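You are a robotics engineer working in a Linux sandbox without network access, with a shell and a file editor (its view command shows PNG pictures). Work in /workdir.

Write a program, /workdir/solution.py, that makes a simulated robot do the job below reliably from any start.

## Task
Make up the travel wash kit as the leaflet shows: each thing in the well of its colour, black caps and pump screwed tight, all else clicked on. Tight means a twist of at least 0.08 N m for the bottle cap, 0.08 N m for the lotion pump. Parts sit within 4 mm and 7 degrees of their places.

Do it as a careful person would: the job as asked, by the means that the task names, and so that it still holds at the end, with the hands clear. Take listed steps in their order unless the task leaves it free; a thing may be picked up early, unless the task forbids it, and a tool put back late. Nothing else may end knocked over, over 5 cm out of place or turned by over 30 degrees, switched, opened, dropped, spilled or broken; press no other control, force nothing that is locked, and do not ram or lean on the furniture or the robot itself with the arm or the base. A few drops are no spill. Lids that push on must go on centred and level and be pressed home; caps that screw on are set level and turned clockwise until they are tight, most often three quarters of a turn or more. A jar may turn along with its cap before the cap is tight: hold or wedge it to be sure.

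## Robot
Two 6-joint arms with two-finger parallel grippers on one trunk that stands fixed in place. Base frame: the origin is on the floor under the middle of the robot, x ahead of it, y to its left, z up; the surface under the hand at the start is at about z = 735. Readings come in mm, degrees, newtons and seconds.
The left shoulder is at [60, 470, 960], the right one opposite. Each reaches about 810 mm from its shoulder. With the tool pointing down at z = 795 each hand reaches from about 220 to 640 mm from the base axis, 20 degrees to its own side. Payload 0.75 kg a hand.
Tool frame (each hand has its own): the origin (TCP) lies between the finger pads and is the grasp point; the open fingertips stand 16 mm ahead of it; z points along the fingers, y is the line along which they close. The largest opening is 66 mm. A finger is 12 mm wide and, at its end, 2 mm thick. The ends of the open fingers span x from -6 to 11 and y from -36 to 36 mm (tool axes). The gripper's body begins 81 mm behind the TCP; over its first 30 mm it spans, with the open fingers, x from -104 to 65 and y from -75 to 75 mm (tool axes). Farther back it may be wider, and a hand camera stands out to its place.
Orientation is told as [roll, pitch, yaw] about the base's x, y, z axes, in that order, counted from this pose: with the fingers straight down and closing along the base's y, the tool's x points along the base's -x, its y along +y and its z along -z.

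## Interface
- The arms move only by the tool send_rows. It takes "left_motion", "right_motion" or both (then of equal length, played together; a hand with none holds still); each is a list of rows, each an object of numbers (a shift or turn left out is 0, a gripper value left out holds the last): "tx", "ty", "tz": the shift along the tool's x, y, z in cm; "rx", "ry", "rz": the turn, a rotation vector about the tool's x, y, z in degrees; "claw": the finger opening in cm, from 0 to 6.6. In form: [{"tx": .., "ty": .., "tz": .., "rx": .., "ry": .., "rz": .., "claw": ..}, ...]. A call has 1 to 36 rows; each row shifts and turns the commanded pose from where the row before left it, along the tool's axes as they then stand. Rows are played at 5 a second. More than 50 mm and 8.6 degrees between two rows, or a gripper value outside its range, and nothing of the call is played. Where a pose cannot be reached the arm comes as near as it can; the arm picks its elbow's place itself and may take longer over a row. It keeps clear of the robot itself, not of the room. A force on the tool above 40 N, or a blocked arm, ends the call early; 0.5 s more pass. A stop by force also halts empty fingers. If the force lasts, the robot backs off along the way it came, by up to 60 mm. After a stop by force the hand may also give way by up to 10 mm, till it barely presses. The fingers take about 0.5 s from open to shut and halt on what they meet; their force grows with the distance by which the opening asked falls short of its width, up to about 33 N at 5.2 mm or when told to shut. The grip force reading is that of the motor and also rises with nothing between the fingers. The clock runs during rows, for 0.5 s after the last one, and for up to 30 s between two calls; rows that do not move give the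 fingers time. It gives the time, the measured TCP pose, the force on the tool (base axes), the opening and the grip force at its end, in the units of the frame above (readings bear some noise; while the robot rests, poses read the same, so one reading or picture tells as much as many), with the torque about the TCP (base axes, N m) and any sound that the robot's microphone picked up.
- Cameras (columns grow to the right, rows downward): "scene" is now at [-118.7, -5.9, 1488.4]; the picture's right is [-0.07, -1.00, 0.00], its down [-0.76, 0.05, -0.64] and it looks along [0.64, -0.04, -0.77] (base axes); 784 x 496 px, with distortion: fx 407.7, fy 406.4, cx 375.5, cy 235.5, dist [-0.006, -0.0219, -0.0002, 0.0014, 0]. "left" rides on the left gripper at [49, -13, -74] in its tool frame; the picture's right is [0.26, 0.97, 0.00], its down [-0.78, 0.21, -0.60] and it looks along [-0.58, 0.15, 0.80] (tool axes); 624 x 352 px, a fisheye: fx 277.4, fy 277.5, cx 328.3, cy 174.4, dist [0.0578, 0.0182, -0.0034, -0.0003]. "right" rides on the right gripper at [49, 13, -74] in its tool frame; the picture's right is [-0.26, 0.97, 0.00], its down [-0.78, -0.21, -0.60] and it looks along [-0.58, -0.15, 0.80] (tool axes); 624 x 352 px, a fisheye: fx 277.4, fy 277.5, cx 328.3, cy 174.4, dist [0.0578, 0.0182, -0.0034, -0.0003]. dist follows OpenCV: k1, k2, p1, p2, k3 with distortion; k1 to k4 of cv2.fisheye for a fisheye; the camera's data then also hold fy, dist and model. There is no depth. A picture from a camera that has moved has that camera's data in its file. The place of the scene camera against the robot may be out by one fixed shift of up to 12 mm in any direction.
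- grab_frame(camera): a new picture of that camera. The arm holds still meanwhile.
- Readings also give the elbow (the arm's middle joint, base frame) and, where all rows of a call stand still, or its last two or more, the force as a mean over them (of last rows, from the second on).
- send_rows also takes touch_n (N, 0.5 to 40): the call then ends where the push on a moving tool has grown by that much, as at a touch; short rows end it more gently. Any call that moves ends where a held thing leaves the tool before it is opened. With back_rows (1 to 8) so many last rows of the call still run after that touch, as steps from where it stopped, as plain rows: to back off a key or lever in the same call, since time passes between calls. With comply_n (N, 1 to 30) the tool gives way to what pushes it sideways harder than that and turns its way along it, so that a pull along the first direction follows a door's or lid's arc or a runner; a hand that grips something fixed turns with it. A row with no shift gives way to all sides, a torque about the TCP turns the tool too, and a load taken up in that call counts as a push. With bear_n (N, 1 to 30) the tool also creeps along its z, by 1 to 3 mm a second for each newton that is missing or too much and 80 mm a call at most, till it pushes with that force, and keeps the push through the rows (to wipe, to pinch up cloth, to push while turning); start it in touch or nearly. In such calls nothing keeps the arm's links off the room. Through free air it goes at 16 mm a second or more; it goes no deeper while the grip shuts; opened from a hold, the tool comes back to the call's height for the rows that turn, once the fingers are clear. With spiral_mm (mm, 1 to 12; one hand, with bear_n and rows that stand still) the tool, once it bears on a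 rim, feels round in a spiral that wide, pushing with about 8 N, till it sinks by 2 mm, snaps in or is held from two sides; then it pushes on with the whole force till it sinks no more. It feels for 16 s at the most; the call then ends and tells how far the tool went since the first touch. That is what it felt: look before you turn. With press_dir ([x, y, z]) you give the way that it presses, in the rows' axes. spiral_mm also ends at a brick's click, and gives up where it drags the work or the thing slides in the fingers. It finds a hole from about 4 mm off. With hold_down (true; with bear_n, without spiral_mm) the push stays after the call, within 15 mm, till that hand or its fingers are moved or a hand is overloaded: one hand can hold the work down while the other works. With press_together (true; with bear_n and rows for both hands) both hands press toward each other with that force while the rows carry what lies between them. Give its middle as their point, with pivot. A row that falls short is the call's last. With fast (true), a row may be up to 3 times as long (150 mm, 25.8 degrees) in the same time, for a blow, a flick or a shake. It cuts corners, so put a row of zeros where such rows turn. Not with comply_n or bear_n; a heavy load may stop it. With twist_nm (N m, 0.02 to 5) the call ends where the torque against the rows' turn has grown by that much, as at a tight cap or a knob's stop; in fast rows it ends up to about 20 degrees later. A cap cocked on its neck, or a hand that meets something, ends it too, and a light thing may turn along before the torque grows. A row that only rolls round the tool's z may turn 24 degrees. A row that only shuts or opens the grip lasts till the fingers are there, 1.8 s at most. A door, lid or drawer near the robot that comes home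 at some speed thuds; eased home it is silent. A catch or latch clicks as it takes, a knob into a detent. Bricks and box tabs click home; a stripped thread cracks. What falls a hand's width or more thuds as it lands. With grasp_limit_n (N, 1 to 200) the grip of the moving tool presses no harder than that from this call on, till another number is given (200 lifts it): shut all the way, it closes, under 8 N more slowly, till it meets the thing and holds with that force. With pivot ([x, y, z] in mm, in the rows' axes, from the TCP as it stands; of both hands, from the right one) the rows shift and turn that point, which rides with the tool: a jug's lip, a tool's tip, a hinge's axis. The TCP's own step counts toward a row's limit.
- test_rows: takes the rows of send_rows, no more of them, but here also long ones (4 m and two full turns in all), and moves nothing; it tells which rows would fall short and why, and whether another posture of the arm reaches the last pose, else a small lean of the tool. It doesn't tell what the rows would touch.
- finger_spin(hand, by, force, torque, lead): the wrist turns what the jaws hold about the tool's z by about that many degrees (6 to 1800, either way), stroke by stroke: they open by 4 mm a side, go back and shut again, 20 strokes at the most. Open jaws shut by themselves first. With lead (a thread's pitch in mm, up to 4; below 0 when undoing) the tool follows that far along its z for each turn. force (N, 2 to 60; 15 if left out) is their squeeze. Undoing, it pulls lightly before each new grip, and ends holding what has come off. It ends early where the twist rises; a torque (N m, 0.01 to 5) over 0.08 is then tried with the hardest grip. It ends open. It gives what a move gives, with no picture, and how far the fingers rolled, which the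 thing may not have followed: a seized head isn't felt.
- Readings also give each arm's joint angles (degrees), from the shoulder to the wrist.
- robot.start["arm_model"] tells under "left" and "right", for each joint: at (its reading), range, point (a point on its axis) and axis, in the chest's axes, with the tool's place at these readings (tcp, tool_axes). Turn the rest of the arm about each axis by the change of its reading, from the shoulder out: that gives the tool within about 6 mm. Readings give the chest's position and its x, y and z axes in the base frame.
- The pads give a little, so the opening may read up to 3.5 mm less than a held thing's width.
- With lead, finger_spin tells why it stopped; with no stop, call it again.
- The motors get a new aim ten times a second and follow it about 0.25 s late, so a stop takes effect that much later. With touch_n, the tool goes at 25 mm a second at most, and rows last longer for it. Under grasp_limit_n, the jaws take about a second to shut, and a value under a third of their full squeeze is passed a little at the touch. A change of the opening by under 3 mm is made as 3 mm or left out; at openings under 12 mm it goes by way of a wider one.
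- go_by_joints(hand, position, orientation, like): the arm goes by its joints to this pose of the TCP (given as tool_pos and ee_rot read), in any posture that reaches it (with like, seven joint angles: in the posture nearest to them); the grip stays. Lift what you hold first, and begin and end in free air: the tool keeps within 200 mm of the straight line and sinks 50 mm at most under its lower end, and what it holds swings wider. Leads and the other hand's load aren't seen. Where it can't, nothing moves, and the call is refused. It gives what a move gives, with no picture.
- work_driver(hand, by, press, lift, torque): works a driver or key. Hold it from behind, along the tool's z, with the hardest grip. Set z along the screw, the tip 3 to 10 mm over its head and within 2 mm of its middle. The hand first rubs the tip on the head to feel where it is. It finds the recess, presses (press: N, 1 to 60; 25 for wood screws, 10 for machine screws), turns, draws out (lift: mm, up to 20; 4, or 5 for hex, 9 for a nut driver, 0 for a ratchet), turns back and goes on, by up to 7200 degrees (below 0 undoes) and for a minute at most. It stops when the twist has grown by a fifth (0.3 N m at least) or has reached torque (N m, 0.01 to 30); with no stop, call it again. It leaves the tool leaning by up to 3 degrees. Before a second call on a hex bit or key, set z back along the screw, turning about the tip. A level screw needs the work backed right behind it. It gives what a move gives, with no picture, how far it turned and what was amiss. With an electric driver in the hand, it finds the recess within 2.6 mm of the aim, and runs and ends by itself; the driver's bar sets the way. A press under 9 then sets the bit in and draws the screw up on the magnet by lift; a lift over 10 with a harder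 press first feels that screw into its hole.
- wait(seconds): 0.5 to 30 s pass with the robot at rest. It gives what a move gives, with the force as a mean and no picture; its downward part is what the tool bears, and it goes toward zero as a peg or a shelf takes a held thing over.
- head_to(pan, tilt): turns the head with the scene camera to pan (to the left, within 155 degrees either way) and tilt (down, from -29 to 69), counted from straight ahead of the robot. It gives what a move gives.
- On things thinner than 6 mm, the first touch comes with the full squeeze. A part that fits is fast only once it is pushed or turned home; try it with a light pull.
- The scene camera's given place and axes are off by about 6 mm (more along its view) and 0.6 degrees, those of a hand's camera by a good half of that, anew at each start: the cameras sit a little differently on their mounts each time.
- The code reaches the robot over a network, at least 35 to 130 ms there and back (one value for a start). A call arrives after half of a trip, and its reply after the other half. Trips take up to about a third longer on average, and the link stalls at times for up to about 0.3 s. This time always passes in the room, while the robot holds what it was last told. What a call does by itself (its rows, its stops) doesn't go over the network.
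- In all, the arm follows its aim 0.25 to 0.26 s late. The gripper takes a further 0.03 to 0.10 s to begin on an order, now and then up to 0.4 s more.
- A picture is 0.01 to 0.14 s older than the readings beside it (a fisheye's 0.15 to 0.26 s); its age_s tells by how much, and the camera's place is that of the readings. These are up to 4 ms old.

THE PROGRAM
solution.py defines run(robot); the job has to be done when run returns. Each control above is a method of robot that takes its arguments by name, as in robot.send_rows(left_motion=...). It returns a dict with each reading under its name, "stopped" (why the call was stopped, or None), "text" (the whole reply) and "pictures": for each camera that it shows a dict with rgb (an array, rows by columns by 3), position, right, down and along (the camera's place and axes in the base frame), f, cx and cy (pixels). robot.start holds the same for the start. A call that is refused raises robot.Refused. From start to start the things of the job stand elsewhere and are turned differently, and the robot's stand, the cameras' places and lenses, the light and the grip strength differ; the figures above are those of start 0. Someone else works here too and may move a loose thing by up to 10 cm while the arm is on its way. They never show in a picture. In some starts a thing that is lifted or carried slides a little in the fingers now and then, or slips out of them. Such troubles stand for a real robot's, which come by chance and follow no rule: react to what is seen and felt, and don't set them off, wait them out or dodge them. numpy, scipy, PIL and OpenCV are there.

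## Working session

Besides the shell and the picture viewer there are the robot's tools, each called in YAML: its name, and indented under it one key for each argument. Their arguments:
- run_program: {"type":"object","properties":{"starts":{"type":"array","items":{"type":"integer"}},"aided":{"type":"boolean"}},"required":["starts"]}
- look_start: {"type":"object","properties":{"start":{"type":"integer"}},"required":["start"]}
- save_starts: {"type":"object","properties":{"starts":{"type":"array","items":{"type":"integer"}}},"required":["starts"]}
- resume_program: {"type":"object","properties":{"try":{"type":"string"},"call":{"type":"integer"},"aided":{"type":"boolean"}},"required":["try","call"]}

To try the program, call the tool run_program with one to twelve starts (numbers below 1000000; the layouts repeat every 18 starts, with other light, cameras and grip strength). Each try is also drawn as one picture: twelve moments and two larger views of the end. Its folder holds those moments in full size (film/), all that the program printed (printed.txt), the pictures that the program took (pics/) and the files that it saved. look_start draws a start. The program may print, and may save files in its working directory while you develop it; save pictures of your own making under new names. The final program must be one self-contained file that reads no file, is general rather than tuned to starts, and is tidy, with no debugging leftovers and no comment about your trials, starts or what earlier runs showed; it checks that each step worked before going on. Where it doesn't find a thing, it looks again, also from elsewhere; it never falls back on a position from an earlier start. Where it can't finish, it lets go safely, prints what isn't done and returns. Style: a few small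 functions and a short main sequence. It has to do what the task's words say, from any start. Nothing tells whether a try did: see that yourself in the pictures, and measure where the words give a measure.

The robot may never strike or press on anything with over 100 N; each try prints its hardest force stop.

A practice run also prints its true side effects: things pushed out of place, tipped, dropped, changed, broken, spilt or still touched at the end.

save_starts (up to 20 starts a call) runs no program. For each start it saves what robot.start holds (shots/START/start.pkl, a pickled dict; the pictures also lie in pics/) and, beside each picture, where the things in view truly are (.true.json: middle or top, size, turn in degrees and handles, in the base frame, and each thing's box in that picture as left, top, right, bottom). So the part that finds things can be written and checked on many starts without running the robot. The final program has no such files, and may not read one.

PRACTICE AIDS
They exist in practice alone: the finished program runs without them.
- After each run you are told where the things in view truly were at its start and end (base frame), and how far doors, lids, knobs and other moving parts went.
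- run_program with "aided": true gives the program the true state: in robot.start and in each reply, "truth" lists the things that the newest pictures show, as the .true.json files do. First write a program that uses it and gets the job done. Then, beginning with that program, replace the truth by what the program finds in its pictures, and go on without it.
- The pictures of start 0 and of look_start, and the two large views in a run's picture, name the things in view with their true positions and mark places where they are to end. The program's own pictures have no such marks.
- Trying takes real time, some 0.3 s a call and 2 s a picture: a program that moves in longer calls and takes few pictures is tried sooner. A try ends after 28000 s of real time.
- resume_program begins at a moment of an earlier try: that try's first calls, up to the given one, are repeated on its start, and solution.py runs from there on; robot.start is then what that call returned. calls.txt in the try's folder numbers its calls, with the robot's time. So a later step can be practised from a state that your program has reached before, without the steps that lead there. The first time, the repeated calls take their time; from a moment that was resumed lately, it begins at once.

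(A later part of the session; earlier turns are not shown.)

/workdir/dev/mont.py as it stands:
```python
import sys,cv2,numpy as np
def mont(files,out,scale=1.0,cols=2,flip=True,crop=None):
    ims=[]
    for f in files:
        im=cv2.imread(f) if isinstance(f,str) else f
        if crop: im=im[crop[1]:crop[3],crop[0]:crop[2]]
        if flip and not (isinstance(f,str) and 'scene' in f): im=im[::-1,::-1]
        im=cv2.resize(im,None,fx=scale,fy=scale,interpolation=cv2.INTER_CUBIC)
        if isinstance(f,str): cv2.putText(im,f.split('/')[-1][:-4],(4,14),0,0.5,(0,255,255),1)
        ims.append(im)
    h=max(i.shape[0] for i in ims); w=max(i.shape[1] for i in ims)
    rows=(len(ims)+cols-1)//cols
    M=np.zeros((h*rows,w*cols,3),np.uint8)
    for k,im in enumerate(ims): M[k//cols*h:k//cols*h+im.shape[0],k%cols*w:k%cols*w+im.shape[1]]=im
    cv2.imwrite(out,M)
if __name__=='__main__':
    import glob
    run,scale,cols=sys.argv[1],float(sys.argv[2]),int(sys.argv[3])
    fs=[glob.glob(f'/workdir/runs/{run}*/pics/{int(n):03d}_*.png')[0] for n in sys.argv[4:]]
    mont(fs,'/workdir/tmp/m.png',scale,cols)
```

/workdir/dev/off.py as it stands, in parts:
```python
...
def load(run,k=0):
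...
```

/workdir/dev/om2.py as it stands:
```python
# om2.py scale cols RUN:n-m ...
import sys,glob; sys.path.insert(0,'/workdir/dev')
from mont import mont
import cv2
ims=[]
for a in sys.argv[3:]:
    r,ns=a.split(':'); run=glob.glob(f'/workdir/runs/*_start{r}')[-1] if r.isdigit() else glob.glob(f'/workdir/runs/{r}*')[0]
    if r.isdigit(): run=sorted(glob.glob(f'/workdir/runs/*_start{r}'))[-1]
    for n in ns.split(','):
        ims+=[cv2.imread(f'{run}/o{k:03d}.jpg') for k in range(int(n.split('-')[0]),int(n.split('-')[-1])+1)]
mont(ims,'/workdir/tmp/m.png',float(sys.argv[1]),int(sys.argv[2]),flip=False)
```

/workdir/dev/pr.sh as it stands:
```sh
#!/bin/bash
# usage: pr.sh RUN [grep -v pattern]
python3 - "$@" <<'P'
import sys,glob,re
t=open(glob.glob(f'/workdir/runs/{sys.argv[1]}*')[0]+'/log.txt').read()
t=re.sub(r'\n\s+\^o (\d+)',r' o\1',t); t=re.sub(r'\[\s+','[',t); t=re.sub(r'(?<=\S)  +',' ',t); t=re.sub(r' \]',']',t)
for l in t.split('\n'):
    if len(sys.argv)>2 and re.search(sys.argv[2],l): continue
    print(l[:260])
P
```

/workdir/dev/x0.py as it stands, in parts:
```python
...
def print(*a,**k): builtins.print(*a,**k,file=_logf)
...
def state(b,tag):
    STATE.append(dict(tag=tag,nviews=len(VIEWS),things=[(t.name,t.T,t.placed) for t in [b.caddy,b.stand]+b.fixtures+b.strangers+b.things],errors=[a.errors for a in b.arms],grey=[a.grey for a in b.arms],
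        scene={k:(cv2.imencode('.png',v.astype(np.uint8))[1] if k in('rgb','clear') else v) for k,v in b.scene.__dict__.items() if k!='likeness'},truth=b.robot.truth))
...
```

run_program:
  starts: [47,48,49,50,51,52]
  aided: true

```text
start 47: the program ran to its end; ended at 2210 s after 1305 calls; force stops 0; side effects: none; picture: runs/025_start47/film.png
truly, at the start (base frame, mm): wash kit caddy middle [506.0, -61.0, 751.0], turned -91.0 degrees; shampoo bottle middle [502.0, 158.0, 774.0], turned 79.0 degrees; conditioner bottle middle [606.0, 226.0, 774.0], turned 155.0 degrees; lotion bottle middle [524.0, 234.0, 774.0], turned -148.0 degrees; day cream pot middle [429.0, 104.0, 750.0], turned 26.0 degrees; night cream pot middle [356.0, -108.0, 750.0], turned 151.0 degrees; toothbrush handle middle [404.0, -329.0, 770.0], turned 144.0 degrees; lip balm middle [346.0, 129.0, 766.0], turned 12.0 degrees; bottle nozzle middle [327.0, -50.0, 743.0], turned 146.0 degrees; bottle cap middle [305.0, 24.0, 747.0], turned -67.0 degrees; bottle nozzle middle [407.0, 17.0, 743.0], turned -56.0 degrees; bottle cap middle [375.0, 306.0, 747.0], turned -141.0 degrees; pot lid middle [509.0, 337.0, 740.0], turned -122.0 degrees; pot lid middle [340.0, 222.0, 740.0], turned -95.0 degrees; lotion pump middle [292.0, -140.0, 750.0], turned 92.0 degrees; pump cover middle [305.0, -218.0, 747.0], turned -15.0 degrees
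truly, at the end (base frame, mm): wash kit caddy middle [507.0, -61.0, 751.0], turned -93.0 degrees; shampoo bottle middle [545.0, 3.0, 780.0], turned 84.0 degrees; conditioner bottle middle [541.0, -63.0, 780.0], turned 83.0 degrees; lotion bottle middle [537.0, -129.0, 780.0], turned -95.0 degrees; day cream pot middle [483.0, 20.0, 770.0], turned 31.0 degrees; night cream pot middle [479.0, -36.0, 770.0], turned 119.0 degrees; toothbrush handle middle [476.0, -91.0, 776.0], turned 133.0 degrees; lip balm middle [473.0, -142.0, 772.0], turned 9.0 degrees; bottle nozzle middle [327.0, -50.0, 743.0], turned 146.0 degrees; bottle cap middle [541.0, -63.0, 820.0], turned 89.0 degrees; bottle cap middle [545.0, 3.0, 820.0], turned -2.0 degrees; pot lid middle [483.0, 20.0, 785.0], turned 126.0 degrees; pot lid middle [479.0, -36.0, 785.0], turned -17.0 degrees; lotion pump middle [537.0, -129.0, 803.0], turned 20.0 degrees; pump cover middle [537.0, -129.0, 836.0], turned -81.0 degrees; toothbrush head middle [476.0, -91.0, 834.0], turned -88.0 degrees

start 48: the program ran to its end; ended at 2547 s after 1625 calls; force stops 4, the hardest at 46 N; side effects: none; picture: runs/025_start48/film.png
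truly, at the start (base frame, mm): wash kit caddy middle [502.0, -24.0, 751.0], turned -89.0 degrees; shampoo bottle middle [674.0, 275.0, 774.0], turned 138.0 degrees; conditioner bottle middle [304.0, 285.0, 774.0], turned -66.0 degrees; lotion bottle middle [389.0, 306.0, 774.0], turned 97.0 degrees; day cream pot middle [371.0, 21.0, 750.0], turned 45.0 degrees; night cream pot middle [304.0, 84.0, 750.0], turned 8.0 degrees; toothbrush handle middle [394.0, 166.0, 770.0], turned 64.0 degrees; lip balm middle [293.0, -174.0, 766.0], turned 88.0 degrees; bottle nozzle middle [568.0, 208.0, 743.0], turned 0.0 degrees; bottle cap middle [474.0, 309.0, 747.0], turned -165.0 degrees; bottle nozzle middle [392.0, 362.0, 743.0], turned 178.0 degrees; bottle cap middle [390.0, 87.0, 747.0], turned -4.0 degrees; pot lid middle [600.0, 396.0, 740.0], turned 56.0 degrees; pot lid middle [529.0, 371.0, 740.0], turned 100.0 degrees; lotion pump middle [390.0, -209.0, 750.0], turned 161.0 degrees; pump cover middle [470.0, -197.0, 747.0], turned -59.0 degrees
truly, at the end (base frame, mm):

start 49: the program ran to its end; ended at 1911 s after 1177 calls; force stops 0; side effects: none; picture: runs/025_start49/film.png
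truly, at the start (base frame, mm): wash kit caddy middle [505.0, -123.0, 751.0], turned -87.0 degrees; shampoo bottle middle [376.0, 238.0, 774.0], turned -120.0 degrees; conditioner bottle middle [360.0, 121.0, 774.0], turned -131.0 degrees; lotion bottle middle [517.0, 224.0, 774.0], turned 43.0 degrees; day cream pot middle [491.0, 148.0, 750.0], turned 7.0 degrees; night cream pot middle [310.0, 58.0, 750.0], turned -83.0 degrees; toothbrush handle middle [304.0, -188.0, 770.0], turned 149.0 degrees; lip balm middle [362.0, -189.0, 766.0], turned -90.0 degrees; bottle nozzle middle [373.0, -233.0, 743.0], turned -49.0 degrees; bottle cap middle [343.0, 178.0, 747.0], turned 166.0 degrees; bottle nozzle middle [514.0, 53.0, 743.0], turned -89.0 degrees; bottle cap middle [454.0, 287.0, 747.0], turned 177.0 degrees; pot lid middle [644.0, 300.0, 740.0], turned 96.0 degrees; pot lid middle [347.0, -78.0, 740.0], turned 124.0 degrees; lotion pump middle [358.0, -347.0, 750.0], turned -66.0 degrees; pump cover middle [375.0, -5.0, 747.0], turned -39.0 degrees
truly, at the end (base frame, mm): wash kit caddy middle [508.0, -122.0, 751.0], turned -87.0 degrees; shampoo bottle middle [538.0, -54.0, 780.0], turned 91.0 degrees; conditioner bottle middle [387.0, 34.0, 752.0], turned -143.0 degrees; lotion bottle middle [546.0, -185.0, 780.0], turned -87.0 degrees; day cream pot middle [475.0, -44.0, 770.0], turned 12.0 degrees; night cream pot middle [478.0, -101.0, 770.0], turned -84.0 degrees; toothbrush handle middle [481.0, -156.0, 776.0], turned 114.0 degrees; lip balm middle [484.0, -207.0, 772.0], turned -86.0 degrees; bottle nozzle middle [373.0, -233.0, 743.0], turned -49.0 degrees; bottle cap middle [538.0, -54.0, 820.0], turned -40.0 degrees; bottle cap middle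 [454.0, 287.0, 747.0], turned 177.0 degrees; pot lid middle [478.0, -101.0, 785.0], turned -9.0 degrees; pot lid middle [475.0, -44.0, 785.0], turned 111.0 degrees; lotion pump middle [546.0, -185.0, 809.0], turned -32.0 degrees; pump cover middle [546.0, -185.0, 841.0], turned -105.0 degrees; toothbrush cover middle [481.0, -156.0, 839.0], turned -138.0 degrees

start 50: the program ran to its end; ended at 2237 s after 1299 calls; force stops 4, the hardest at 48 N; side effects: none; picture: runs/025_start50/film.png
truly, at the start (base frame, mm): wash kit caddy middle [445.0, -53.0, 751.0], turned -89.0 degrees; shampoo bottle middle [428.0, 191.0, 774.0], turned 148.0 degrees; conditioner bottle middle [498.0, 295.0, 774.0], turned -115.0 degrees; lotion bottle middle [650.0, 274.0, 774.0], turned -96.0 degrees; day cream pot middle [368.0, -237.0, 750.0], turned 119.0 degrees; night cream pot middle [582.0, 279.0, 750.0], turned -25.0 degrees; toothbrush handle middle [331.0, 83.0, 770.0], turned 114.0 degrees; lip balm middle [300.0, -187.0, 766.0], turned 95.0 degrees; bottle nozzle middle [271.0, 326.0, 743.0], turned -127.0 degrees; bottle cap middle [263.0, 167.0, 747.0], turned -36.0 degrees; bottle nozzle middle [321.0, -18.0, 743.0], turned -150.0 degrees; bottle cap middle [296.0, -95.0, 747.0], turned 148.0 degrees; pot lid middle [434.0, 120.0, 740.0], turned -92.0 degrees; pot lid middle [362.0, 290.0, 740.0], turned -156.0 degrees; lotion pump middle [545.0, -344.0, 750.0], turned -94.0 degrees; pump cover middle [306.0, -283.0, 747.0], turned 95.0 degrees
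truly, at the end (base frame, mm): wash kit caddy middle [434.0, -60.0, 751.0], turned -95.0 degrees; shampoo bottle middle [474.0, 3.0, 780.0], turned 81.0 degrees; conditioner bottle middle [489.0, 142.0, 752.0], turned 20.0 degrees; lotion bottle middle [462.0, -129.0, 780.0], turned -98.0 degrees; day cream pot middle [413.0, 23.0, 770.0], turned 98.0 degrees; night cream pot middle [408.0, -34.0, 770.0], turned -64.0 degrees; toothbrush handle middle [513.0, -243.0, 768.0], turned 29.0 degrees; lip balm middle [397.0, -138.0, 772.0], turned 92.0 degrees; bottle nozzle middle [263.0, 329.0, 744.0], turned -173.0 degrees; bottle cap middle [468.0, -62.0, 753.0], turned -77.0 degrees; bottle cap middle [474.0, 3.0, 820.0], turned -15.0 degrees; pot lid middle [427.0, 132.0, 740.0], turned -76.0 degrees; pot lid middle [408.0, -34.0, 785.0], turned 133.0 degrees; lotion pump middle [462.0, -129.0, 803.0], turned 74.0 degrees; pump cover middle [306.0, -283.0, 747.0], turned 95.0 degrees; toothbrush head middle [482.0, -267.0, 816.0], turned -173.0 degrees

start 51: the program ran to its end; ended at 3151 s after 2313 calls; force stops 0; side effects: kit shampoo on the floor; picture: runs/025_start51/film.png
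truly, at the start (base frame, mm): wash kit caddy middle [560.0, -86.0, 751.0], turned -90.0 degrees; shampoo bottle middle [485.0, 109.0, 774.0], turned -68.0 degrees; conditioner bottle middle [399.0, 91.0, 774.0], turned 32.0 degrees; lotion bottle middle [536.0, 203.0, 774.0], turned -173.0 degrees; day cream pot middle [366.0, 237.0, 750.0], turned -144.0 degrees; night cream pot middle [614.0, 223.0, 750.0], turned -149.0 degrees; toothbrush handle middle [404.0, -159.0, 770.0], turned 1.0 degrees; lip balm middle [686.0, -317.0, 766.0], turned 94.0 degrees; bottle nozzle middle [473.0, 295.0, 743.0], turned 151.0 degrees; bottle cap middle [422.0, -106.0, 747.0], turned 135.0 degrees; bottle nozzle middle [457.0, 161.0, 743.0], turned 22.0 degrees; bottle cap middle [428.0, 15.0, 747.0], turned 123.0 degrees; pot lid middle [557.0, 97.0, 740.0], turned -138.0 degrees; pot lid middle [456.0, 227.0, 740.0], turned -133.0 degrees; lotion pump middle [423.0, -277.0, 750.0], turned 122.0 degrees; pump cover middle [502.0, -274.0, 747.0], turned -167.0 degrees
truly, at the end (base frame, mm): wash kit caddy middle [550.0, -104.0, 751.0], turned -89.0 degrees; shampoo bottle middle [280.0, -90.0, 39.0], turned -180.0 degrees; conditioner bottle middle [397.0, 98.0, 774.0], turned 34.0 degrees; lotion bottle middle [334.0, 44.0, 774.0], turned 139.0 degrees; day cream pot middle [369.0, 233.0, 750.0], turned -136.0 degrees; night cream pot middle [618.0, 223.0, 750.0], turned -152.0 degrees; toothbrush handle middle [407.0, -156.0, 771.0], turned -2.0 degrees; lip balm middle [692.0, -318.0, 766.0], turned 87.0 degrees; bottle nozzle middle [473.0, 295.0, 743.0], turned 151.0 degrees; bottle cap middle [422.0, -106.0, 747.0], turned 135.0 degrees; bottle nozzle middle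 [407.0, 218.0, 744.0], turned 21.0 degrees; bottle cap middle [428.0, 15.0, 747.0], turned 123.0 degrees; pot lid middle [557.0, 97.0, 740.0], turned -138.0 degrees; pot lid middle [456.0, 227.0, 740.0], turned -133.0 degrees; lotion pump middle [423.0, -277.0, 750.0], turned 122.0 degrees; pump cover middle [502.0, -274.0, 747.0], turned -167.0 degrees

start 52: the program ran to its end; ended at 2323 s after 1409 calls; force stops 3, the hardest at 40 N; side effects: none; picture: runs/025_start52/film.png
truly, at the start (base frame, mm): wash kit caddy middle [495.0, -5.0, 751.0], turned -90.0 degrees; shampoo bottle middle [306.0, 139.0, 774.0], turned 82.0 degrees; conditioner bottle middle [454.0, 307.0, 774.0], turned 58.0 degrees; lotion bottle middle [351.0, 358.0, 774.0], turned -138.0 degrees; day cream pot middle [334.0, -238.0, 750.0], turned -77.0 degrees; night cream pot middle [370.0, 265.0, 750.0], turned 138.0 degrees; toothbrush handle middle [452.0, -277.0, 770.0], turned 166.0 degrees; lip balm middle [354.0, 101.0, 766.0], turned 51.0 degrees; bottle nozzle middle [641.0, 218.0, 743.0], turned -163.0 degrees; bottle cap middle [296.0, 36.0, 747.0], turned -63.0 degrees; bottle nozzle middle [570.0, 367.0, 743.0], turned -88.0 degrees; bottle cap middle [539.0, 216.0, 747.0], turned 119.0 degrees; pot lid middle [463.0, 215.0, 740.0], turned 82.0 degrees; pot lid middle [382.0, 17.0, 740.0], turned -5.0 degrees; lotion pump middle [462.0, -180.0, 750.0], turned 160.0 degrees; pump cover middle [403.0, -247.0, 747.0], turned 22.0 degrees
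truly, at the end (base frame, mm): wash kit caddy middle [500.0, -1.0, 751.0], turned -90.0 degrees; shampoo bottle middle [622.0, 313.0, 752.0], turned 69.0 degrees; conditioner bottle middle [535.0, -2.0, 780.0], turned 90.0 degrees; lotion bottle middle [534.0, -67.0, 780.0], turned -90.0 degrees; day cream pot middle [472.0, 79.0, 770.0], turned -97.0 degrees; night cream pot middle [471.0, 22.0, 770.0], turned 129.0 degrees; toothbrush handle middle [471.0, -33.0, 776.0], turned 149.0 degrees; lip balm middle [471.0, -83.0, 772.0], turned 38.0 degrees; bottle nozzle middle [651.0, 205.0, 744.0], turned -146.0 degrees; bottle cap middle [535.0, -2.0, 820.0], turned 73.0 degrees; bottle nozzle middle [661.0, 298.0, 753.0], turned -114.0 degrees; bottle cap middle [538.0, 68.0, 753.0], turned 2.0 degrees; pot lid middle [471.0, 22.0, 785.0], turned 57.0 degrees; pot lid middle [472.0, 79.0, 785.0], turned 1.0 degrees; lotion pump middle [534.0, -67.0, 803.0], turned 36.0 degrees; pump cover middle [534.0, -67.0, 836.0], turned 67.0 degrees
```

```bash
cd /workdir; bash dev/sm.sh 025
```

```text
--- 025_start47 | mpoo bottle@144 L42 BLOCK(o7) BLOCK(o9) BLOCK(o11) BLOCK(o13) BLOCK(o15) BLOCK(o17) [it does not go into its seat] L42 z-1.6/t1.1 | oner bottle@362 L18>stage R30 BLOCK(o41) BLOCK(o43) BLOCK(o45) BLOCK(o47) BLOCK(o49) BLOCK(o51) [it does not go into its seat] R30 z-1.3/t0.8 | tion bottle@555 L0>stage R18 z-1.1/t1.3 | ttle nozzle@669 L36 snap p8 z1.2/t1.5 | ttle nozzle@731 R24 [it is not where it was] R24 [it is not where it was] R24 [it is not where it was] | lotion pump@819 R72 BLOCK(o101) -20 -50 -78! <stopped in row 9 (right hand): the torque grew by the amount asked; the com> -105! z-0.5/t1.7 | bottle cap@1097 L42 <stopped in row 11 (left hand): the torque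 grew by the amount asked; the com> 462! [the fingers did not close on it] 44 -20 -50 -79! <stopped in row 2 (left hand): the torque grew by the amount asked; the comm> -89! z0.5/t0.9 | bottle cap@1392 R24 -20 -50 -79! -108! z-0.2/t0.5 | pump cover@1651 R18 snap p5 z-0.7/t0.5 | y cream pot@1709 L18 z0.7/t0.6 | t cream pot@1766 R18 z0.1/t1.0 | rush handle@1819 R12 z-0.4/t0.8 | lip balm@1872 R30 z0.2/t1.7 | pot lid@1928 L18 snap p8 z-0.5/t0.4 | pot lid@1989 L30 snap p8 z-0.6/t0.3 | hbrush head@2057 R12 snap p8 z-1.0/t1.0 | brush cover@2115 h0.67 R78 snap p8 z1.6/t1.3 [END t 2209.8 real 3813]
--- 025_start48 | mpoo bottle@149 L36 BLOCK(o7) z-1.5/t1.4 | oner bottle@255 L0>stage R42 BLOCK(o22) z-2.0/t1.8 | tion bottle@387 L0>stage R18 z-1.6/t1.4 | ttle nozzle@506 L24 snap p8 z1.1/t1.1 | ttle nozzle@570 L36 p11 <stopped in row 7 (left hand): the force on the tool passed its limit at 40 > p14 BLOCK(o56) p11 <stopped in row 9 (left hand): the force on the tool passed its limit at 44 > p14 BLOCK(o59) p5 BLOCK(o62) p11 <stopped in row 6 (left hand): the force on the tool passed its limit at 44 > p14 BLOCK(o65) p5 BLOCK(o68) p5 BLOCK(o71) [it does not go into its seat] NONE:nozzle NONE:nozzle NONE:nozzle NONE:nozzle [it is nowhere to be seen] NONE:nozzle NONE:nozzle [it is nowhere to be seen] | lotion pump@841 NONE:nozzle NONE:nozzle NONE:nozzle NONE:nozzle R72 BLOCK(o86) BLOCK(o89) BLOCK(o92) BLOCK(o95) BLOCK(o98) BLOCK(o101) [it does not go into its seat] <stopped in row 4 (right hand): the force on the tool passed its limit at 46> R66 [it is not where it was] [no grip reaches both it and its place] | bottle cap@1076 L24 [it is not where it was] [it is not where it was] [it is not where it was] | bottle cap@1145 L36 [it is not where it was] [it is not where it was] [it is not where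 it was] | y cream pot@1231 L12 unseen unseen unseen [it is not home] NONE:cream NONE:cream NONE:cream NONE:cream [it is nowhere to be seen] NONE:cream NONE:cream [it is nowhere to be seen] | t cream pot@1400 NONE:cream NONE:cream NONE:cream NONE:cream R18 unseen unseen unseen [it is not home] NONE:cream NONE:cream NONE:cream NONE:cream NONE:cream NONE:cream NONE:cream NONE:cream [it is nowhere to be seen] NONE:cream NONE:cream NONE:cream NONE:cream [it is nowhere to be seen] | rush handle@1601 NONE:cream NONE:cream NONE:cream NONE:cream NONE:cream NONE:cream NONE:cream NONE:cream L30 BLOCK(o149) BLOCK(o151) BLOCK(o153) BLOCK(o155) BLOCK(o157) BLOCK(o159) [it does not go into its seat] NONE:cream NONE:cream NONE:cream NONE:cream NONE:cream NONE:cream NONE:cream NONE:cream L30 BLOCK(o167) BLOCK(o169) BLOCK(o171) BLOCK(o173) BLOCK(o175) BLOCK(o177) [it does not go into its seat] NONE:cream NONE:cream NONE:cream NONE:cream L30 BLOCK(o185) BLOCK(o187) BLOCK(o189) BLOCK(o191) BLOCK(o193) BLOCK(o195) [it does not go into its seat] | lip balm@2122 NONE:cream NONE:cream NONE:cream NONE:cream NONE:cream NONE:cream NONE:cream NONE:cream R6 BLOCK(o203) BLOCK(o205) BLOCK(o207) BLOCK(o209) BLOCK(o211) BLOCK(o213) [it does not go into its seat] NONE:cream NONE:cream NONE:cream NONE:cream NONE:cream NONE:cream NONE:cream NONE:cream R6 BLOCK(o221) BLOCK(o223) BLOCK(o225) BLOCK(o227) BLOCK(o229) BLOCK(o231) [it does not go into its seat] NONE:cream NONE:cream NONE:cream NONE:cream R6 BLOCK(o239) BLOCK(o241) BLOCK(o243) BLOCK(o245) BLOCK(o247) BLOCK(o249) [it does not go into its seat] [END t 2546.7 real 3701]
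--- 025_start49 | mpoo bottle@138 L0>stage R24 z-0.7/t1.0 | oner bottle@280 R30 <stopped in row 6 (right hand): the held thing left the tool; the commanded > [no free way for the hand] NONE:bottle NONE:bottle NONE:bottle NONE:bottle [it is nowhere to be seen] NONE:bottle NONE:bottle [it is nowhere to be seen] | tion bottle@422 NONE:bottle NONE:bottle NONE:bottle NONE:bottle L0>stage R6 z-0.5/t0.3 | ttle nozzle@582 NONE:bottle NONE:bottle L42 snap p8 z1.2/t1.4 | lotion pump@696 R66 BLOCK(o53) BLOCK(o56) BLOCK(o59) <stopped in row 12 (right hand): the torque grew by the amount asked; the co> 704! [the fingers did not close on it] <stopped in row 3 (right hand): the torque grew by the amount asked; the com> 694! [the fingers did not close on it] <stopped in row 23 (right hand): the torque grew by the amount asked; the co> 599! [the fingers did not close on it] | bottle cap@898 L48 <stopped in row 9 (right hand): the torque grew by the amount asked; the com> 330! [the fingers did not close on it] 43 -20 -50 <stopped in row 9 (right hand): the torque grew by the amount asked; the com> -78! [the fingers did not close on it] -29! -57! z0.4/t1.6 | pump cover@1204 R6 snap p14 z6.1/t0.8 z4.8/t0.6 z4.8/t0.6 [it is not home] z6.2/t1.4 z4.7/t0.6 z4.7/t0.2 [it is not home] z5.4/t1.1 z4.8/t0.6 z4.8/t0.6 [it is not home] | y cream pot@1369 L24 z1.0/t0.5 | t cream pot@1422 R12 <heard: thud> <stopped in row 9 (right hand): the held thing left the tool; the commanded > [no free way for the hand] R6 z0.6/t0.8 | rush handle@1512 R6 z-0.5/t0.5 | lip balm@1564 R12 z0.0/t1.5 | pot lid@1615 R12 snap p8 z0.5/t0.7 | pot lid@1669 L42 snap p8 z-0.5/t0.4 | hbrush head@1740 R6 [it is not where it was] R6 snap p8 z0.6/t1.7 | brush cover@1814 h0.56 R78 snap p11 z1.9/t1.5 [END t 1910.5 real 2985]
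--- 025_start50 | mpoo bottle@149 L18 z-1.6/t1.7 | oner bottle@242 L36 BLOCK(o16) BLOCK(o18) BLOCK(o20) z-1.2/t1.1 | tion bottle@368 L24>stage R0 z-0.8/t1.5 | ttle nozzle@487 L18 snap p8 z1.3/t1.2 | ttle nozzle@548 L36 p14 <stopped in row 6 (left hand): the force on the tool passed its limit at 43 > p17 BLOCK(o54) p11 <stopped in row 8 (left hand): the force on the tool passed its limit at 42 > p14 BLOCK(o57) BLOCK(o60) BLOCK(o63) BLOCK(o66) BLOCK(o69) [it does not go into its seat] L30 [it is not where it was] L30 [it is not where it was] | lotion pump@762 R66 BLOCK(o85) BLOCK(o88) [it is not where it was] -20 -50 -80 -110 -140 -169 -198 -226! -255! unseen unseen unseen [it is not home] R54 [it is not where it was] | bottle cap@1217 NONE:pump NONE:pump L24 -20 -50 -80 -109! -139! z0.5/t0.8 | bottle cap@1534 R30 [it is not where it was] [it is not where it was] [it is not where it was] | y cream pot@1610 R12 z0.3/t1.2 | t cream pot@1662 L24 z1.1/t0.2 | rush handle@1720 R18 z0.1/t0.6 | lip balm@1777 R6 z-0.8/t0.7 | pot lid@1829 L6 [it is not where it was] NONE:lid NONE:lid NONE:lid NONE:lid [it is nowhere to be seen] R48 [it is not where it was] | pot lid@1952 NONE:lid NONE:lid L12 snap p5 z0.3/t0.7 | hbrush head@2056 R6 p14 <stopped in row 4 (right hand): the force on the tool passed its limit at 40> p17 BLOCK(o203) p14 <stopped in row 6 (right hand): the force on the tool passed its limit at 48> p17 BLOCK(o206) BLOCK(o209) BLOCK(o213) BLOCK(o216) BLOCK(o219) [it does not go into its seat] R6 [it is not where it was] R6 [it is not where it was] [END t 2237.4 real 3663]
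--- 025_start51 | mpoo bottle@139 L18>stage <heard: thud, thud> R54 [it is not where it was] NONE:bottle NONE:bottle NONE:bottle NONE:bottle [it is nowhere to be seen] NONE:bottle NONE:bottle [it is nowhere to be seen] | oner bottle@338 NONE:bottle NONE:bottle NONE:bottle NONE:bottle R48 BLOCK(o14) BLOCK(o16) BLOCK(o18) [out of reach] NONE:bottle NONE:bottle NONE:bottle NONE:bottle R48 BLOCK(o28) BLOCK(o30) BLOCK(o32) BLOCK(o34) BLOCK(o36) BLOCK(o38) [it does not go into its seat] NONE:bottle NONE:bottle R48 BLOCK(o47) BLOCK(o49) BLOCK(o51) BLOCK(o53) BLOCK(o55) BLOCK(o57) [it does not go into its seat] | tion bottle@817 NONE:bottle NONE:bottle NONE:bottle NONE:bottle L6>stage R24 BLOCK(o71) BLOCK(o73) BLOCK(o75) BLOCK(o77) BLOCK(o79) BLOCK(o81) [it does not go into its seat] NONE:bottle NONE:bottle NONE:bottle NONE:bottle R24 BLOCK(o90) BLOCK(o92) BLOCK(o94) BLOCK(o96) BLOCK(o98) BLOCK(o100) [it does not go into its seat] NONE:bottle NONE:bottle R24 BLOCK(o109) BLOCK(o111) BLOCK(o113) BLOCK(o115) BLOCK(o117) BLOCK(o119) [it does not go into its seat] | y cream pot@1344 NONE:bottle NONE:bottle NONE:bottle NONE:bottle L30 BLOCK(o127) BLOCK(o129) BLOCK(o131) BLOCK(o133) BLOCK(o135) BLOCK(o137) [it does not go into its seat] NONE:bottle NONE:bottle NONE:bottle NONE:bottle L30 BLOCK(o145) BLOCK(o147) BLOCK(o149) BLOCK(o151) BLOCK(o153) BLOCK(o155) [it does not go into its seat] NONE:bottle NONE:bottle L30 BLOCK(o163) BLOCK(o165) BLOCK(o167) BLOCK(o169) BLOCK(o171) BLOCK(o173) [it does not go into its seat] | t cream pot@1861 NONE:bottle NONE:bottle NONE:bottle NONE:bottle L42 BLOCK(o181) BLOCK(o183) BLOCK(o185) BLOCK(o187) BLOCK(o189) BLOCK(o191) [it does not go into its seat] NONE:bottle NONE:bottle NONE:bottle NONE:bottle L42 BLOCK(o199) BLOCK(o201) BLOCK(o203) BLOCK(o205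) BLOCK(o207) BLOCK(o209) [it does not go into its seat] NONE:bottle NONE:bottle L42 BLOCK(o217) BLOCK(o219) BLOCK(o221) BLOCK(o223) BLOCK(o225) BLOCK(o227) [it does not go into its seat] | rush handle@2358 NONE:bottle NONE:bottle NONE:bottle NONE:bottle R12 BLOCK(o235) BLOCK(o237) BLOCK(o239) BLOCK(o241) BLOCK(o243) BLOCK(o245) [it does not go into its seat] NONE:bottle NONE:bottle NONE:bottle NONE:bottle R12 BLOCK(o253) BLOCK(o255) BLOCK(o257) BLOCK(o259) BLOCK(o261) BLOCK(o263) [it does not go into its seat] NONE:bottle NONE:bottle R12 BLOCK(o271) BLOCK(o273) BLOCK(o275) BLOCK(o277) BLOCK(o279) BLOCK(o281) [it does not go into its seat] | lip balm@2743 NONE:bottle NONE:bottle NONE:bottle NONE:bottle R24 BLOCK(o289) BLOCK(o291) BLOCK(o293) BLOCK(o295) BLOCK(o297) BLOCK(o299) [it does not go into its seat] NONE:bottle NONE:bottle NONE:bottle NONE:bottle R24 BLOCK(o307) BLOCK(o309) BLOCK(o311) BLOCK(o313) BLOCK(o315) BLOCK(o317) [it does not go into its seat] NONE:bottle NONE:bottle R24 BLOCK(o325) BLOCK(o327) BLOCK(o329) BLOCK(o331) BLOCK(o333) BLOCK(o335) [it does not go into its seat] [END t 3151.2 real 4599]
--- 025_start52 | mpoo bottle@150 [it is not where it was] L24 BLOCK(o8) BLOCK(o10) BLOCK(o12) z-1.0/t0.9 | oner bottle@307 L0>stage R36 BLOCK(o28) BLOCK(o31) BLOCK(o33) BLOCK(o36) BLOCK(o38) BLOCK(o41) [it does not go into its seat] R36 z-1.2/t1.6 | tion bottle@497 L0>stage R24 z-1.0/t0.7 | ttle nozzle@614 L24 [it is not where it was] L24 [the fingers did not close on it] L24 p14 <stopped in row 6 (left hand): the force on the tool passed its limit at 40 > p17 BLOCK(o78) BLOCK(o81) p11 <stopped in row 7 (left hand): the force on the tool passed its limit at 40 > p14 BLOCK(o84) p11 <stopped in row 4 (left hand): the force on the tool passed its limit at 40 > p14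 BLOCK(o87) BLOCK(o90) p5 BLOCK(o93) [it does not go into its seat] | ttle nozzle@827 L30 [it is not where it was] L36 [it is not where it was] L30 [it is not where it was] | lotion pump@924 R72 BLOCK(o111) BLOCK(o114) BLOCK(o117) -20 -49 -78! <stopped in row 9 (right hand): the torque grew by the amount asked; the com> -106! z-0.2/t2.2 | bottle cap@1231 L24 [it is not where it was] [it is not where it was] [it is not where it was] | bottle cap@1302 R30 BLOCK(o155) <stopped in row 5 (right hand): the torque grew by the amount asked; the com> 648! [the fingers did not close on it] 19 -20 -50 -80 -109 -139 -169 -199 <stopped in row 5 (right hand): the torque grew by the amount asked; the com> -210! [the fingers did not close on it] -30! -59 -89 -119 -149 -179 -209 -239 <stopped in row 5 (right hand): the torque grew by the amount asked; the com> -249! [the fingers did not close on it] | pump cover@1762 R18 snap p8 z-0.6/t0.9 | y cream pot@1823 R42 z0.9/t0.6 | t cream pot@1879 L18 z0.5/t0.3 | rush handle@1933 R18 z-0.6/t0.2 | lip balm@1988 R24 z-0.3/t0.9 | pot lid@2044 L6 snap p11 z-0.1/t0.2 | pot lid@2108 L18 snap p8 z-0.5/t0.1 | hbrush head@2168 R12 snap p8 z1.4/t2.9 | brush cover@2226 h0.72 R90 snap p8 z-0.3/t1.8 [END t 2322.7 real 3907]
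```

```bash
cd /workdir
cat > dev/sec.sh <<'E'
#!/bin/bash
# usage: sec.sh RUN nth-section(1..) maxlines [drop regex]
bash /workdir/dev/pr.sh $1 "search|TRUTH$|${4:-travel}" | awk -v n=$2 '/=====/{k++} k==n' | sed 's/ t [0-9.]* p \[[^]]*\]//; s/drift \(\[[^]]*\]\).*/d \1/; s/^ *//; s/glide miss/g/; s/\(\.[0-9]\)[0-9]\([] ]\)/\1\2/g; s/stopped in row.*//' | cut -c1-150 | head -$3
E
sed -i "s/        elif 'NONE' in l.*//" dev/sm.sh
bash dev/sec.sh 025_start47 1 62; python3 dev/om2.py 0.7 5 47:0-9; python3 - <<'E'
import pickle
for s in (47,49):
  P=pickle.load(open(f'/workdir/runs/025_start{s}/state.pkl','rb'))
  for t in P['states'][-1]['truth'][-1:]: print(t)
E
```

```text
===== shampoo bottle t 144.7 call 84 real 249
caddy [0.0 -0. -0.0] [0. -0. -0.] 0.9 436
see shampoo bottle [-0.2 0.3 -0.0] [0.2 0.0 1.7] 0.8 186 o0
plan shampoo bottle 4.6 left 42 w 34 49 -95 -90 [549.5 7.5 740.9] True
see shampoo bottle [0.2 -0.5 0.8] [-0.6 1.1 -5.5] 0.9 129 o1
g [-1.2 -0.0 -2.0] d [-0.8 -0.0 -1.4]
see shampoo bottle [-0.0 -0.5 1.4] [-0.8 1.0 -3.9] 0.8 173 o2
g [-0.3 -0.6 0.2] d [-1.1 -0.5 -1.2]
g [0.6 -0.1 0.4] d [-0.6 -0.5 -0.8]
see shampoo bottle [-1.0 -1.4 2.8] [-1.1 0.8 -3.3] 0.7 147 o3
g [-0.4 0.6 -0.7] d [-0.9 -0.1 -1.3]
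g [0.0 0.1 -0.2] d [-0.9 -0.0 -1.5]
gripped err [0.3 -0.2 -0.0] [-0.1 0.2 -0.2] F [-6.6 5.8 4.3] M [0.0 0. 0.0] w 33.6 24.5 
see shampoo bottle [-2.1 -0.7 0.4] [-0.8 2.7 -0.0] 0.7 127 o4
see shampoo bottle [0.2 -0.0 0.1] [-0.2 0.0 -0.0] 0.7 118 o5
caddy [1.4 1.0 0.0] [-0.0 0. 0.1] 0.9 18
g [0.4 -1.3 0.3] d [0.3 -0.9 0.2]
see shampoo bottle [0.5 0.0 0.2] [-0.1 -0.1 -0.0] 0.6 107 o6
caddy [1.6 1.0 0.0] [-0.0 0. 0.2] 1.0 38
g [0.0 -2.2 2.7] d [0.3 -2.4 2.2]
g [-0.1 -0.9 1.2] d [0.2 -3.1 3.1]
g [-0.5 0.4 0.0] d [-0.1 -2.8 3.1]
down 22 err [-0.9 0.5 24.7] [-0.3 -0.3 -0.0] F [-10.6 14.8 6.6] M [0.1 0.1 0.2] w 33.6 23.4 
down 16 err [-0.6 -0.1 22.9] [-0.3 -0.5 -0.1] F [-14.2 19.6 10.4] M [0.0 0.1 0.0] w 33.6 24.3 
#o 7 blocked
see shampoo bottle [-0.5 0.1 0.2] [0.1 0.7 -0.0] 0.7 98 o8
caddy [-0.2 -0.1 -0.0] [0.0 0.0 0.0] 0.9 57
g [-0.4 -0.7 -1.7] d [-0.2 -0.5 -1.2]
g [0.3 -1.7 1.2] d [-0.0 -1.7 -0.3]
g [0.2 -0.9 2.5] d [0.1 -2.3 1.4]
g [0.1 0.0 0.5] d [0.2 -2.3 1.7]
down 22 err [0.6 -0.1 25.] [-0.8 -0.4 0.2] F [1.5 -2.2 5.4] M [0.3 0.2 0.3] w 33.6 23.9 
down 16 err [0.3 -0.9 24.8] [-0.5 -0.7 -0.0] F [-5.2 4.8 8.8] M [0.4 0.2 0.3] w 33.6 24.2 
#o 9 blocked
see shampoo bottle [-0.7 0.2 0.1] [0.3 0.8 0.0] 0.6 91 o10
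caddy [0.2 0.2 0.] [-0.0 -0. -0.1] 1.0 51
g [-2.3 0.7 -8.1] d [-1.6 0.5 -5.7]
g [1.2 -2.4 3.9] d [-0.7 -1.1 -2.9]
g [-0.5 1.1 -0.3] d [-1.1 -0.3 -3.2]
g [0.5 -1.3 1.2] d [-0.7 -1.2 -2.3]
down 22 err [1.0 -0.9 26.8] [-0.4 -0.1 0.0] F [-0.9 -0.1 3.4] M [0.1 0.1 0.2] w 33.6 24.2 
down 16 err [1.0 -1.6 23.6] [-0.1 -0.5 -0.2] F [1.3 -8.2 8.5] M [0.5 0.2 0.5] w 33.6 24.2 
#o 11 blocked
see shampoo bottle [-1.1 0.4 0.2] [0.4 1.2 0.1] 0.8 112 o12
caddy [-0.0 -0.4 -0.0] [-0. 0. 0.0] 0.9 57
g [-0.7 0.2 -2.3] d [-0.4 0.1 -1.6]
g [0.2 -0.8 0.1] d [-0.2 -0.4 -1.5]
g [0.1 -0.5 1.3] d [-0.2 -0.7 -0.6]
g [-0. -0.1 0.1] d [-0.2 -0.8 -0.5]
down 22 err [-0.2 -0.3 24.6] [-0.3 0.0 0.1] F [-12.1 16.5 5.9] M [0.1 0.1 0.2] w 33.6 24.2 
down 16 err [0.6 -2.1 24.6] [-0.5 -0.3 -0.2] F [-4.5 6.1 7.1] M [0.3 0.2 0.2] w 33.6 24.0 
#o 13 blocked
see shampoo bottle [-0.5 0.4 0.2] [0.2 0.7 0.0] 0.7 100 o14
caddy [0.4 -0.0 0.0] [0.0 -0.0 -0.6] 1.0 55
g [-1.1 0.3 -4.9] d [-0.7 0.2 -3.4]
g [0.0 -0.6 0.9] d [-0.7 -0.1 -2.7]
g [-0.1 -0. -0.0] d [-0.8 -0.1 -2.7]
g [-0.1 0.3 0.1] d [-0.9 0.0 -2.6]
down 22 err [-0.1 -0.7 22.6] [0.0 0.3 -0.0] F [-11.4 16.1 2.8] M [0.1 0.1 0.2] w 33.6 24.2 
down 16 err [0.6 -1.8 22.8] [-0.1 -0.1 -0.1] F [-7.4 10.6 7.1] M [0.2 0.2 0.2] w 33.6 24.0 
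#o 15 blocked
see shampoo bottle [-0.5 0.4 0.1] [0.2 0.7 0.0] 0.7 104 o16
{'name': 'toothbrush head', 'centre': [476.0, -91.0, 834.0], 'size': [13.0, 13.0, 68.0], 'yaw': -88.0, 'tilt': 0, 'foot_top_z': [800.0, 868.0]}
{'name': 'toothbrush head', 'centre': [481.0, -156.0, 834.0], 'size': [13.0, 13.0, 68.0], 'yaw': -86.0, 'tilt': 0, 'foot_top_z': [800.0, 868.0]}
```

View /workdir/tmp/m.png

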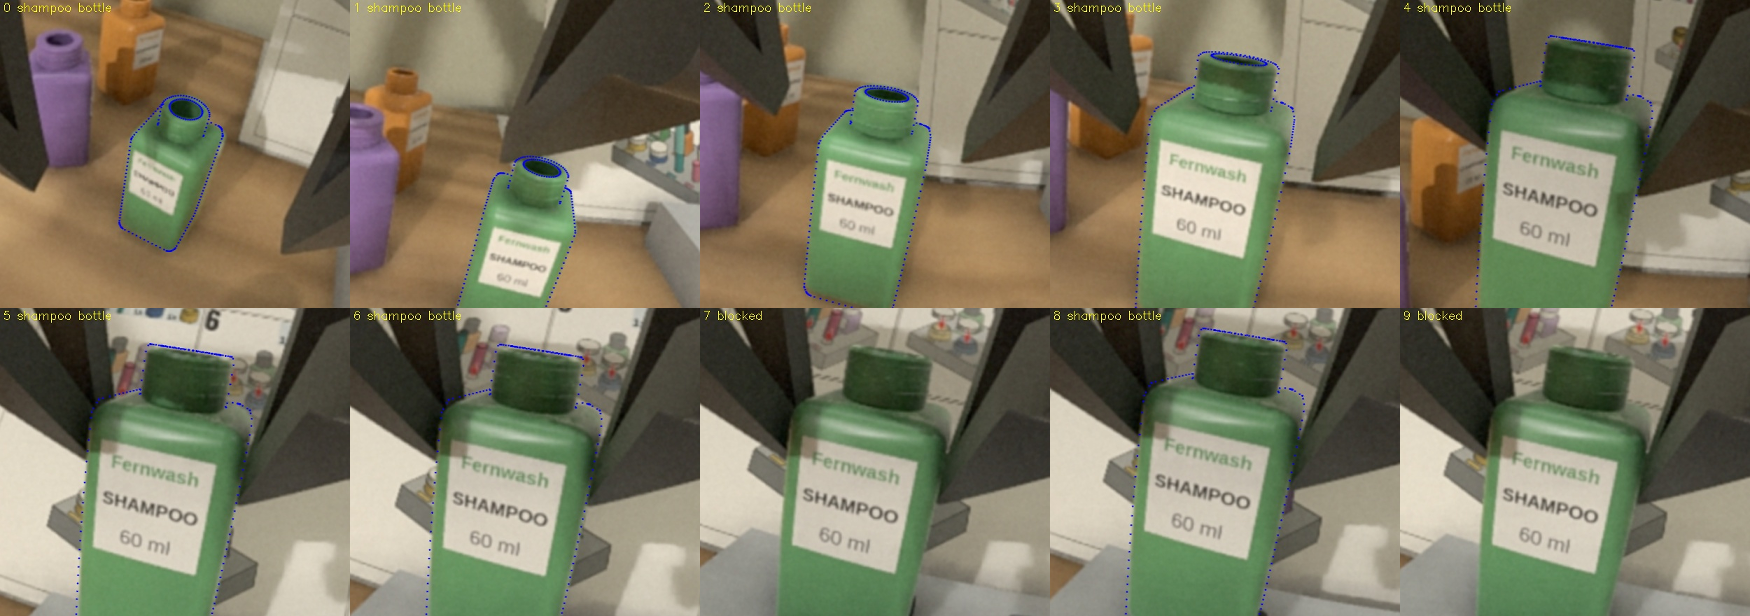

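```bash
cd /workdir && bash dev/sec.sh 025_start48 5 36 'travel|glide' | cut -c1-120; echo; bash dev/sec.sh 025_start50 5 20 'travel|glide'| cut -c1-120; echo;  bash dev/sec.sh 025_start50 4 20 'travel|glide' | tail -12| cut -c1-120;  echo; bash dev/sec.sh 025_start47 5 12 'travel|glide'; python3 dev/om2.py 0.6 6 48:50,51,54,55,56,57 50:48,49,52,53,54,55 47:85-87 52:67-69; python3 - <<'E'
import pickle,glob
for f in glob.glob('/workdir/runs/025*/state.pkl'):
  P=pickle.load(open(f,'rb'))
  for s in P['states']:
    for t in s['truth'] or []:
        if 'brush cover' in t['name']: print(t)
E
```

```text
===== bottle nozzle t 570.0 call 317 real 785
caddy [-0.7 0.5 -0.2] [0.0 0.0 -0.1] 0.9 341
plan bottle nozzle 5.6 left 36 w 19 34 -54 -44 [540.7 -23.4 809.0] True
see bottle nozzle [-2.5 -2.4 1.4] [-0.5 -0.1 -0.] 0.6 92 o48
see bottle nozzle [-3.4 -1.3 2.2] [-0.5 -0.4 0.] 0.8 111 o49
see bottle nozzle [-2.7 -2.0 1.0] [-0.7 -0.8 -0.] 0.8 114 o50
gripped err [0.6 0.2 0.1] [0.0 -0.0 0.2] F [-11.1 4.0 5.0] M [-0.0 -0.1 0.1] w 17.8 32.8 
see bottle nozzle [0.3 -0.3 0.7] [0.4 0.3 0.] 0.6 68 o51
see bottle nozzle [0.0 -0.1 -0.1] [-0.2 0.0 -0.] 0.8 82 o52
caddy [0.2 -0.4 0.0] [0.0 -0.0 -0.0] 1.0 15
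see conditioner bottle [-0.7 -0.6 -0.1] [0.1 0.0 0.9] 0.9 105 o53
see bottle nozzle [-0.0 -0.2 -0.0] [-0.2 -0.0 -0.] 0.7 75 o54
caddy [-0.2 -0.4 0.0] [0.0 -0.0 0.1] 1.0 40
see conditioner bottle [-0.4 -0.3 -0.3] [0.0 0.1 0.2] 0.9 218 o55
down 4 err [0.7 -0.5 8.3] [-0.5 -0.3 0.1] F [0.5 -0.8 6.2] M [0.1 0.2 -0.0] w 17.8 32.5 
down 2 err [1.3 -1.1 7.6] [-0.7 -0.5 0.1] F [5.6 -4.1 8.3] M [0.1 0.2 0.0] w 17.8 32.9 
press 5 err [0.3 0.4 5.4] [-0.1 -0.2 0.0] F [-2.7 2.9 14.3] M [0.0 -0.0 -0.0] w 17.8 33.1 
press 8 err [0.4 0.1 4.1] [-0.2 -0.3 -0.0] F [-6.6 8.2 20.3] M [-0.1 -0.1 -0.0] w 17.8 32.8 
press 11 err [-0.5 0.9 0.3] [0.0 -0.2 0.0] F [-1.4 2.7 25.6] M [-0.3 -0.4 0.0] w 17.8 33.1 
TEXT 348 
press 14 err [1.0 -0.6 0.1] [-0.2 -0.4 -0.0] F [-16.3 17.0 33.5] M [0.2 0.3 0.] w 17.8 33.1 
eased err [1.1 -0.7 0.2] [-0.2 -0.5 0.1] F [14.3 -14. 0.] M [-0.2 -0.1 -0.0] w 17.8 32.6 
#o 56 blocked
see bottle nozzle [-0.4 1.5 1.6] [3.0 2.8 0.] 0.7 74 o57
caddy [-0.5 -0.6 0.0] [-0.0 0. -0.1] 1.0 14
see conditioner bottle [-0.5 -0.5 -0.3] [0. 0.1 0.0] 0.6 240 o58
down 4 err [0.6 -0.0 5.2] [0.1 -0.0 -0.1] F [-15.6 17.8 2.5] M [-0.0 -0.1 0.0] w 17.8 33.5 
down 2 err [0.4 -0.5 2.8] [0.0 -0.2 -0.0] F [-3.4 5.5 5.4] M [0.1 0.2 -0.0] w 17.8 33.2 
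press 5 err [0.9 -0.5 2.4] [-0.0 -0.3 -0.1] F [-5.8 7.7 16.7] M [-0.1 -0.3 -0.0] w 17.8 32.6 
press 8 err [1.2 0.0 2.1] [-0.1 -0.5 0.1] F [2.5 -1.3 23.4] M [0.0 0.0 0.0] w 17.8 32.6 
press 11 err [1.5 0.1 1.8] [-0.1 -0.6 0.1] F [0.5 0.7 30.3] M [-0.0 -0.2 0.0] w 17.8 33.1 
TEXT 363 
press 14 err [1.4 0.2 1.7] [-0.2 -0.5 0.3] F [8.3 -5.3 38.8] M [0.3 0.3 0.0] w 17.9 33.2 
eased err [0.5 0.5 2.0] [0.1 -0.5 -0.1] F [9.3 -6.8 0.4] M [0.0 -0.2 0.0] w 17.8 32.9 
#o 59 blocked
see bottle nozzle [-0.3 1.5 1.8] [2.9 2.8 0.0] 0.7 76 o60

===== bottle nozzle t 548.5 call 304 real 774
caddy [-0.2 1.2 -0.3] [0.0 0.0 -0.1] 0.9 353
plan bottle nozzle 5.8 left 36 w 19 34 -153 -53 [483.3 -50.4 809.9] True
see bottle nozzle [-0.8 -0.3 0.9] [-0.2 0.6 -0.] 0.7 103 o46
see bottle nozzle [0.1 0.5 1.2] [-0.3 0.3 -0.] 0.8 115 o47
see bottle nozzle [-1.4 -0.5 -0.0] [-0.6 0.8 0.] 0.8 116 o48
gripped err [0.3 -0.7 -0.1] [-0.0 -0.2 -0.0] F [2.3 0.4 4.3] M [-0.0 0.2 -0.1] w 17.9 31.4 
see bottle nozzle [-0.6 -0.2 -0.2] [-0.1 0.5 -0.] 0.8 89 o49
see bottle nozzle [0.0 0.0 -0.9] [0.6 0.4 0.] 0.6 72 o50
caddy [-0.7 -1.1 -0.] [0.0 -0.0 0.0] 1.0 36
see conditioner bottle [-0.1 -0.0 -0.1] [-0.0 -0.0 0.0] 0.9 114 o51
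see bottle nozzle [0.0 0.3 -0.8] [1.1 0.8 0.] 0.6 66 o52
caddy [-0.0 -0.7 -0.1] [0.0 -0.0 0.0] 1.0 70
see conditioner bottle [0.1 -0.3 -0.1] [-0.2 0.0 0.1] 0.9 212 o53
down 4 err [1.5 -1.4 7.9] [0.2 0.1 -0.1] F [-8.7 11.2 5.3] M [0.2 0.2 -0.0] w 17.9 31.4 
down 2 err [1.8 -1.8 7.7] [0.0 0.0 -0.1] F [-10.2 12.4 5.8] M [0.2 0.2 -0.0] w 17.9 31.1 
press 5 err [1.3 -0.9 6.9] [0.4 0.4 -0.1] F [-0.9 1.3 4.0] M [-0.2 -0.1 0.0] w 17.9 30.8 
press 8 err [0.6 -0.1 5.3] [0.5 0.1 -0.0] F [4.7 -4.6 10.2] M [-0.2 -0.1 -0.0] w 17.9 31.0 
press 11 err [-0.0 -0.0 -1.4] [0.5 0.1 -0.] F [0.1 1.5 21.9] M [0.0 0. -0.0] w 17.9 31.2 
press 14 err [0.8 -1.2 -2.4] [-0.1 0.0 0.1] F [-2.7 3.2 32.9] M [-0.3 -0.3 -0.0] w 17.9 30.6 

see bottle nozzle [0.0 -0.4 -0.2] [-0.5 -0.5 0.] 0.6 67 o40
caddy [0.0 -0.5 -0.3] [0.1 -0.0 0.2] 1.0 149
see shampoo bottle [-0.1 0.4 -0.1] [-0.3 -0.4 -0.4] 0.9 150 o41
see bottle nozzle [-0.0 -0.1 -0.1] [0.3 0.3 0.] 0.6 66 o42
caddy [-0.1 0.0 -0.1] [-0.0 0.0 -0.0] 1.0 191
see shampoo bottle [-0.0 0.4 -0.1] [-0.3 -0.5 0.1] 0.9 203 o43
down 4 err [1.4 -0.8 4.7] [-0.3 -0.2 -0.1] F [9.2 -9.3 9.8] M [0.2 0.2 -0.0] w 17.6 30.9 
down 2 err [1.6 -1.0 4.4] [-0.4 -0.3 -0.1] F [7. -5.9 9.3] M [0.2 0.2 0.] w 17.6 30.9 
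press 5 err [1.2 -0.7 1.4] [-0.3 -0.5 -0.2] F [8.3 -8.3 15.4] M [0.2 0.1 0.0] w 17.9 30.8 
TEXT 297 heard: snap
press 8 err [-0.1 -0.3 -0.3] [-0.0 -0.3 -0.2] F [-3.0 3.4 18.1] M [-0.2 -0.4 -0.0] w 17.9 31.0 
eased err [0.1 -0.6 -0.5] [-0.2 -0.5 -0.2] F [10.6 -12.1 9.3] M [0.3 0.1 -0.0] w 17.9 31.0 

===== bottle nozzle t 731.7 call 444 real 1041
caddy [-0.8 -0.2 0.1] [0.0 -0.0 0.0] 0.9 343
plan bottle nozzle 4.1 right 24 w 19 34 27 44 [551.0 -58.2 809.8] True
see bottle nozzle [3.0 2.0 0.0] [0.0 0.5 -0.] 0.4 56 o86
bottle nozzle: it is not where it was
caddy [-0.0 -0.0 0.0] [-0.0 0. -0.2] 0.9 340
plan bottle nozzle 4.0 right 24 w 19 34 81 44 [551.0 -58.5 809.8] True
see bottle nozzle [-1.5 4.1 0.1] [-0.5 0.3 -0.] 0.4 61 o87
bottle nozzle: it is not where it was
caddy [0.0 0.0 -0.0] [0.0 0. 0.2] 0.9 342
plan bottle nozzle 4.1 right 24 w 19 34 27 44 [551.1 -58.3 809.8] True
see bottle nozzle [2.9 1.7 -0.5] [-0.0 0.1 0.] 0.3 51 o88
```

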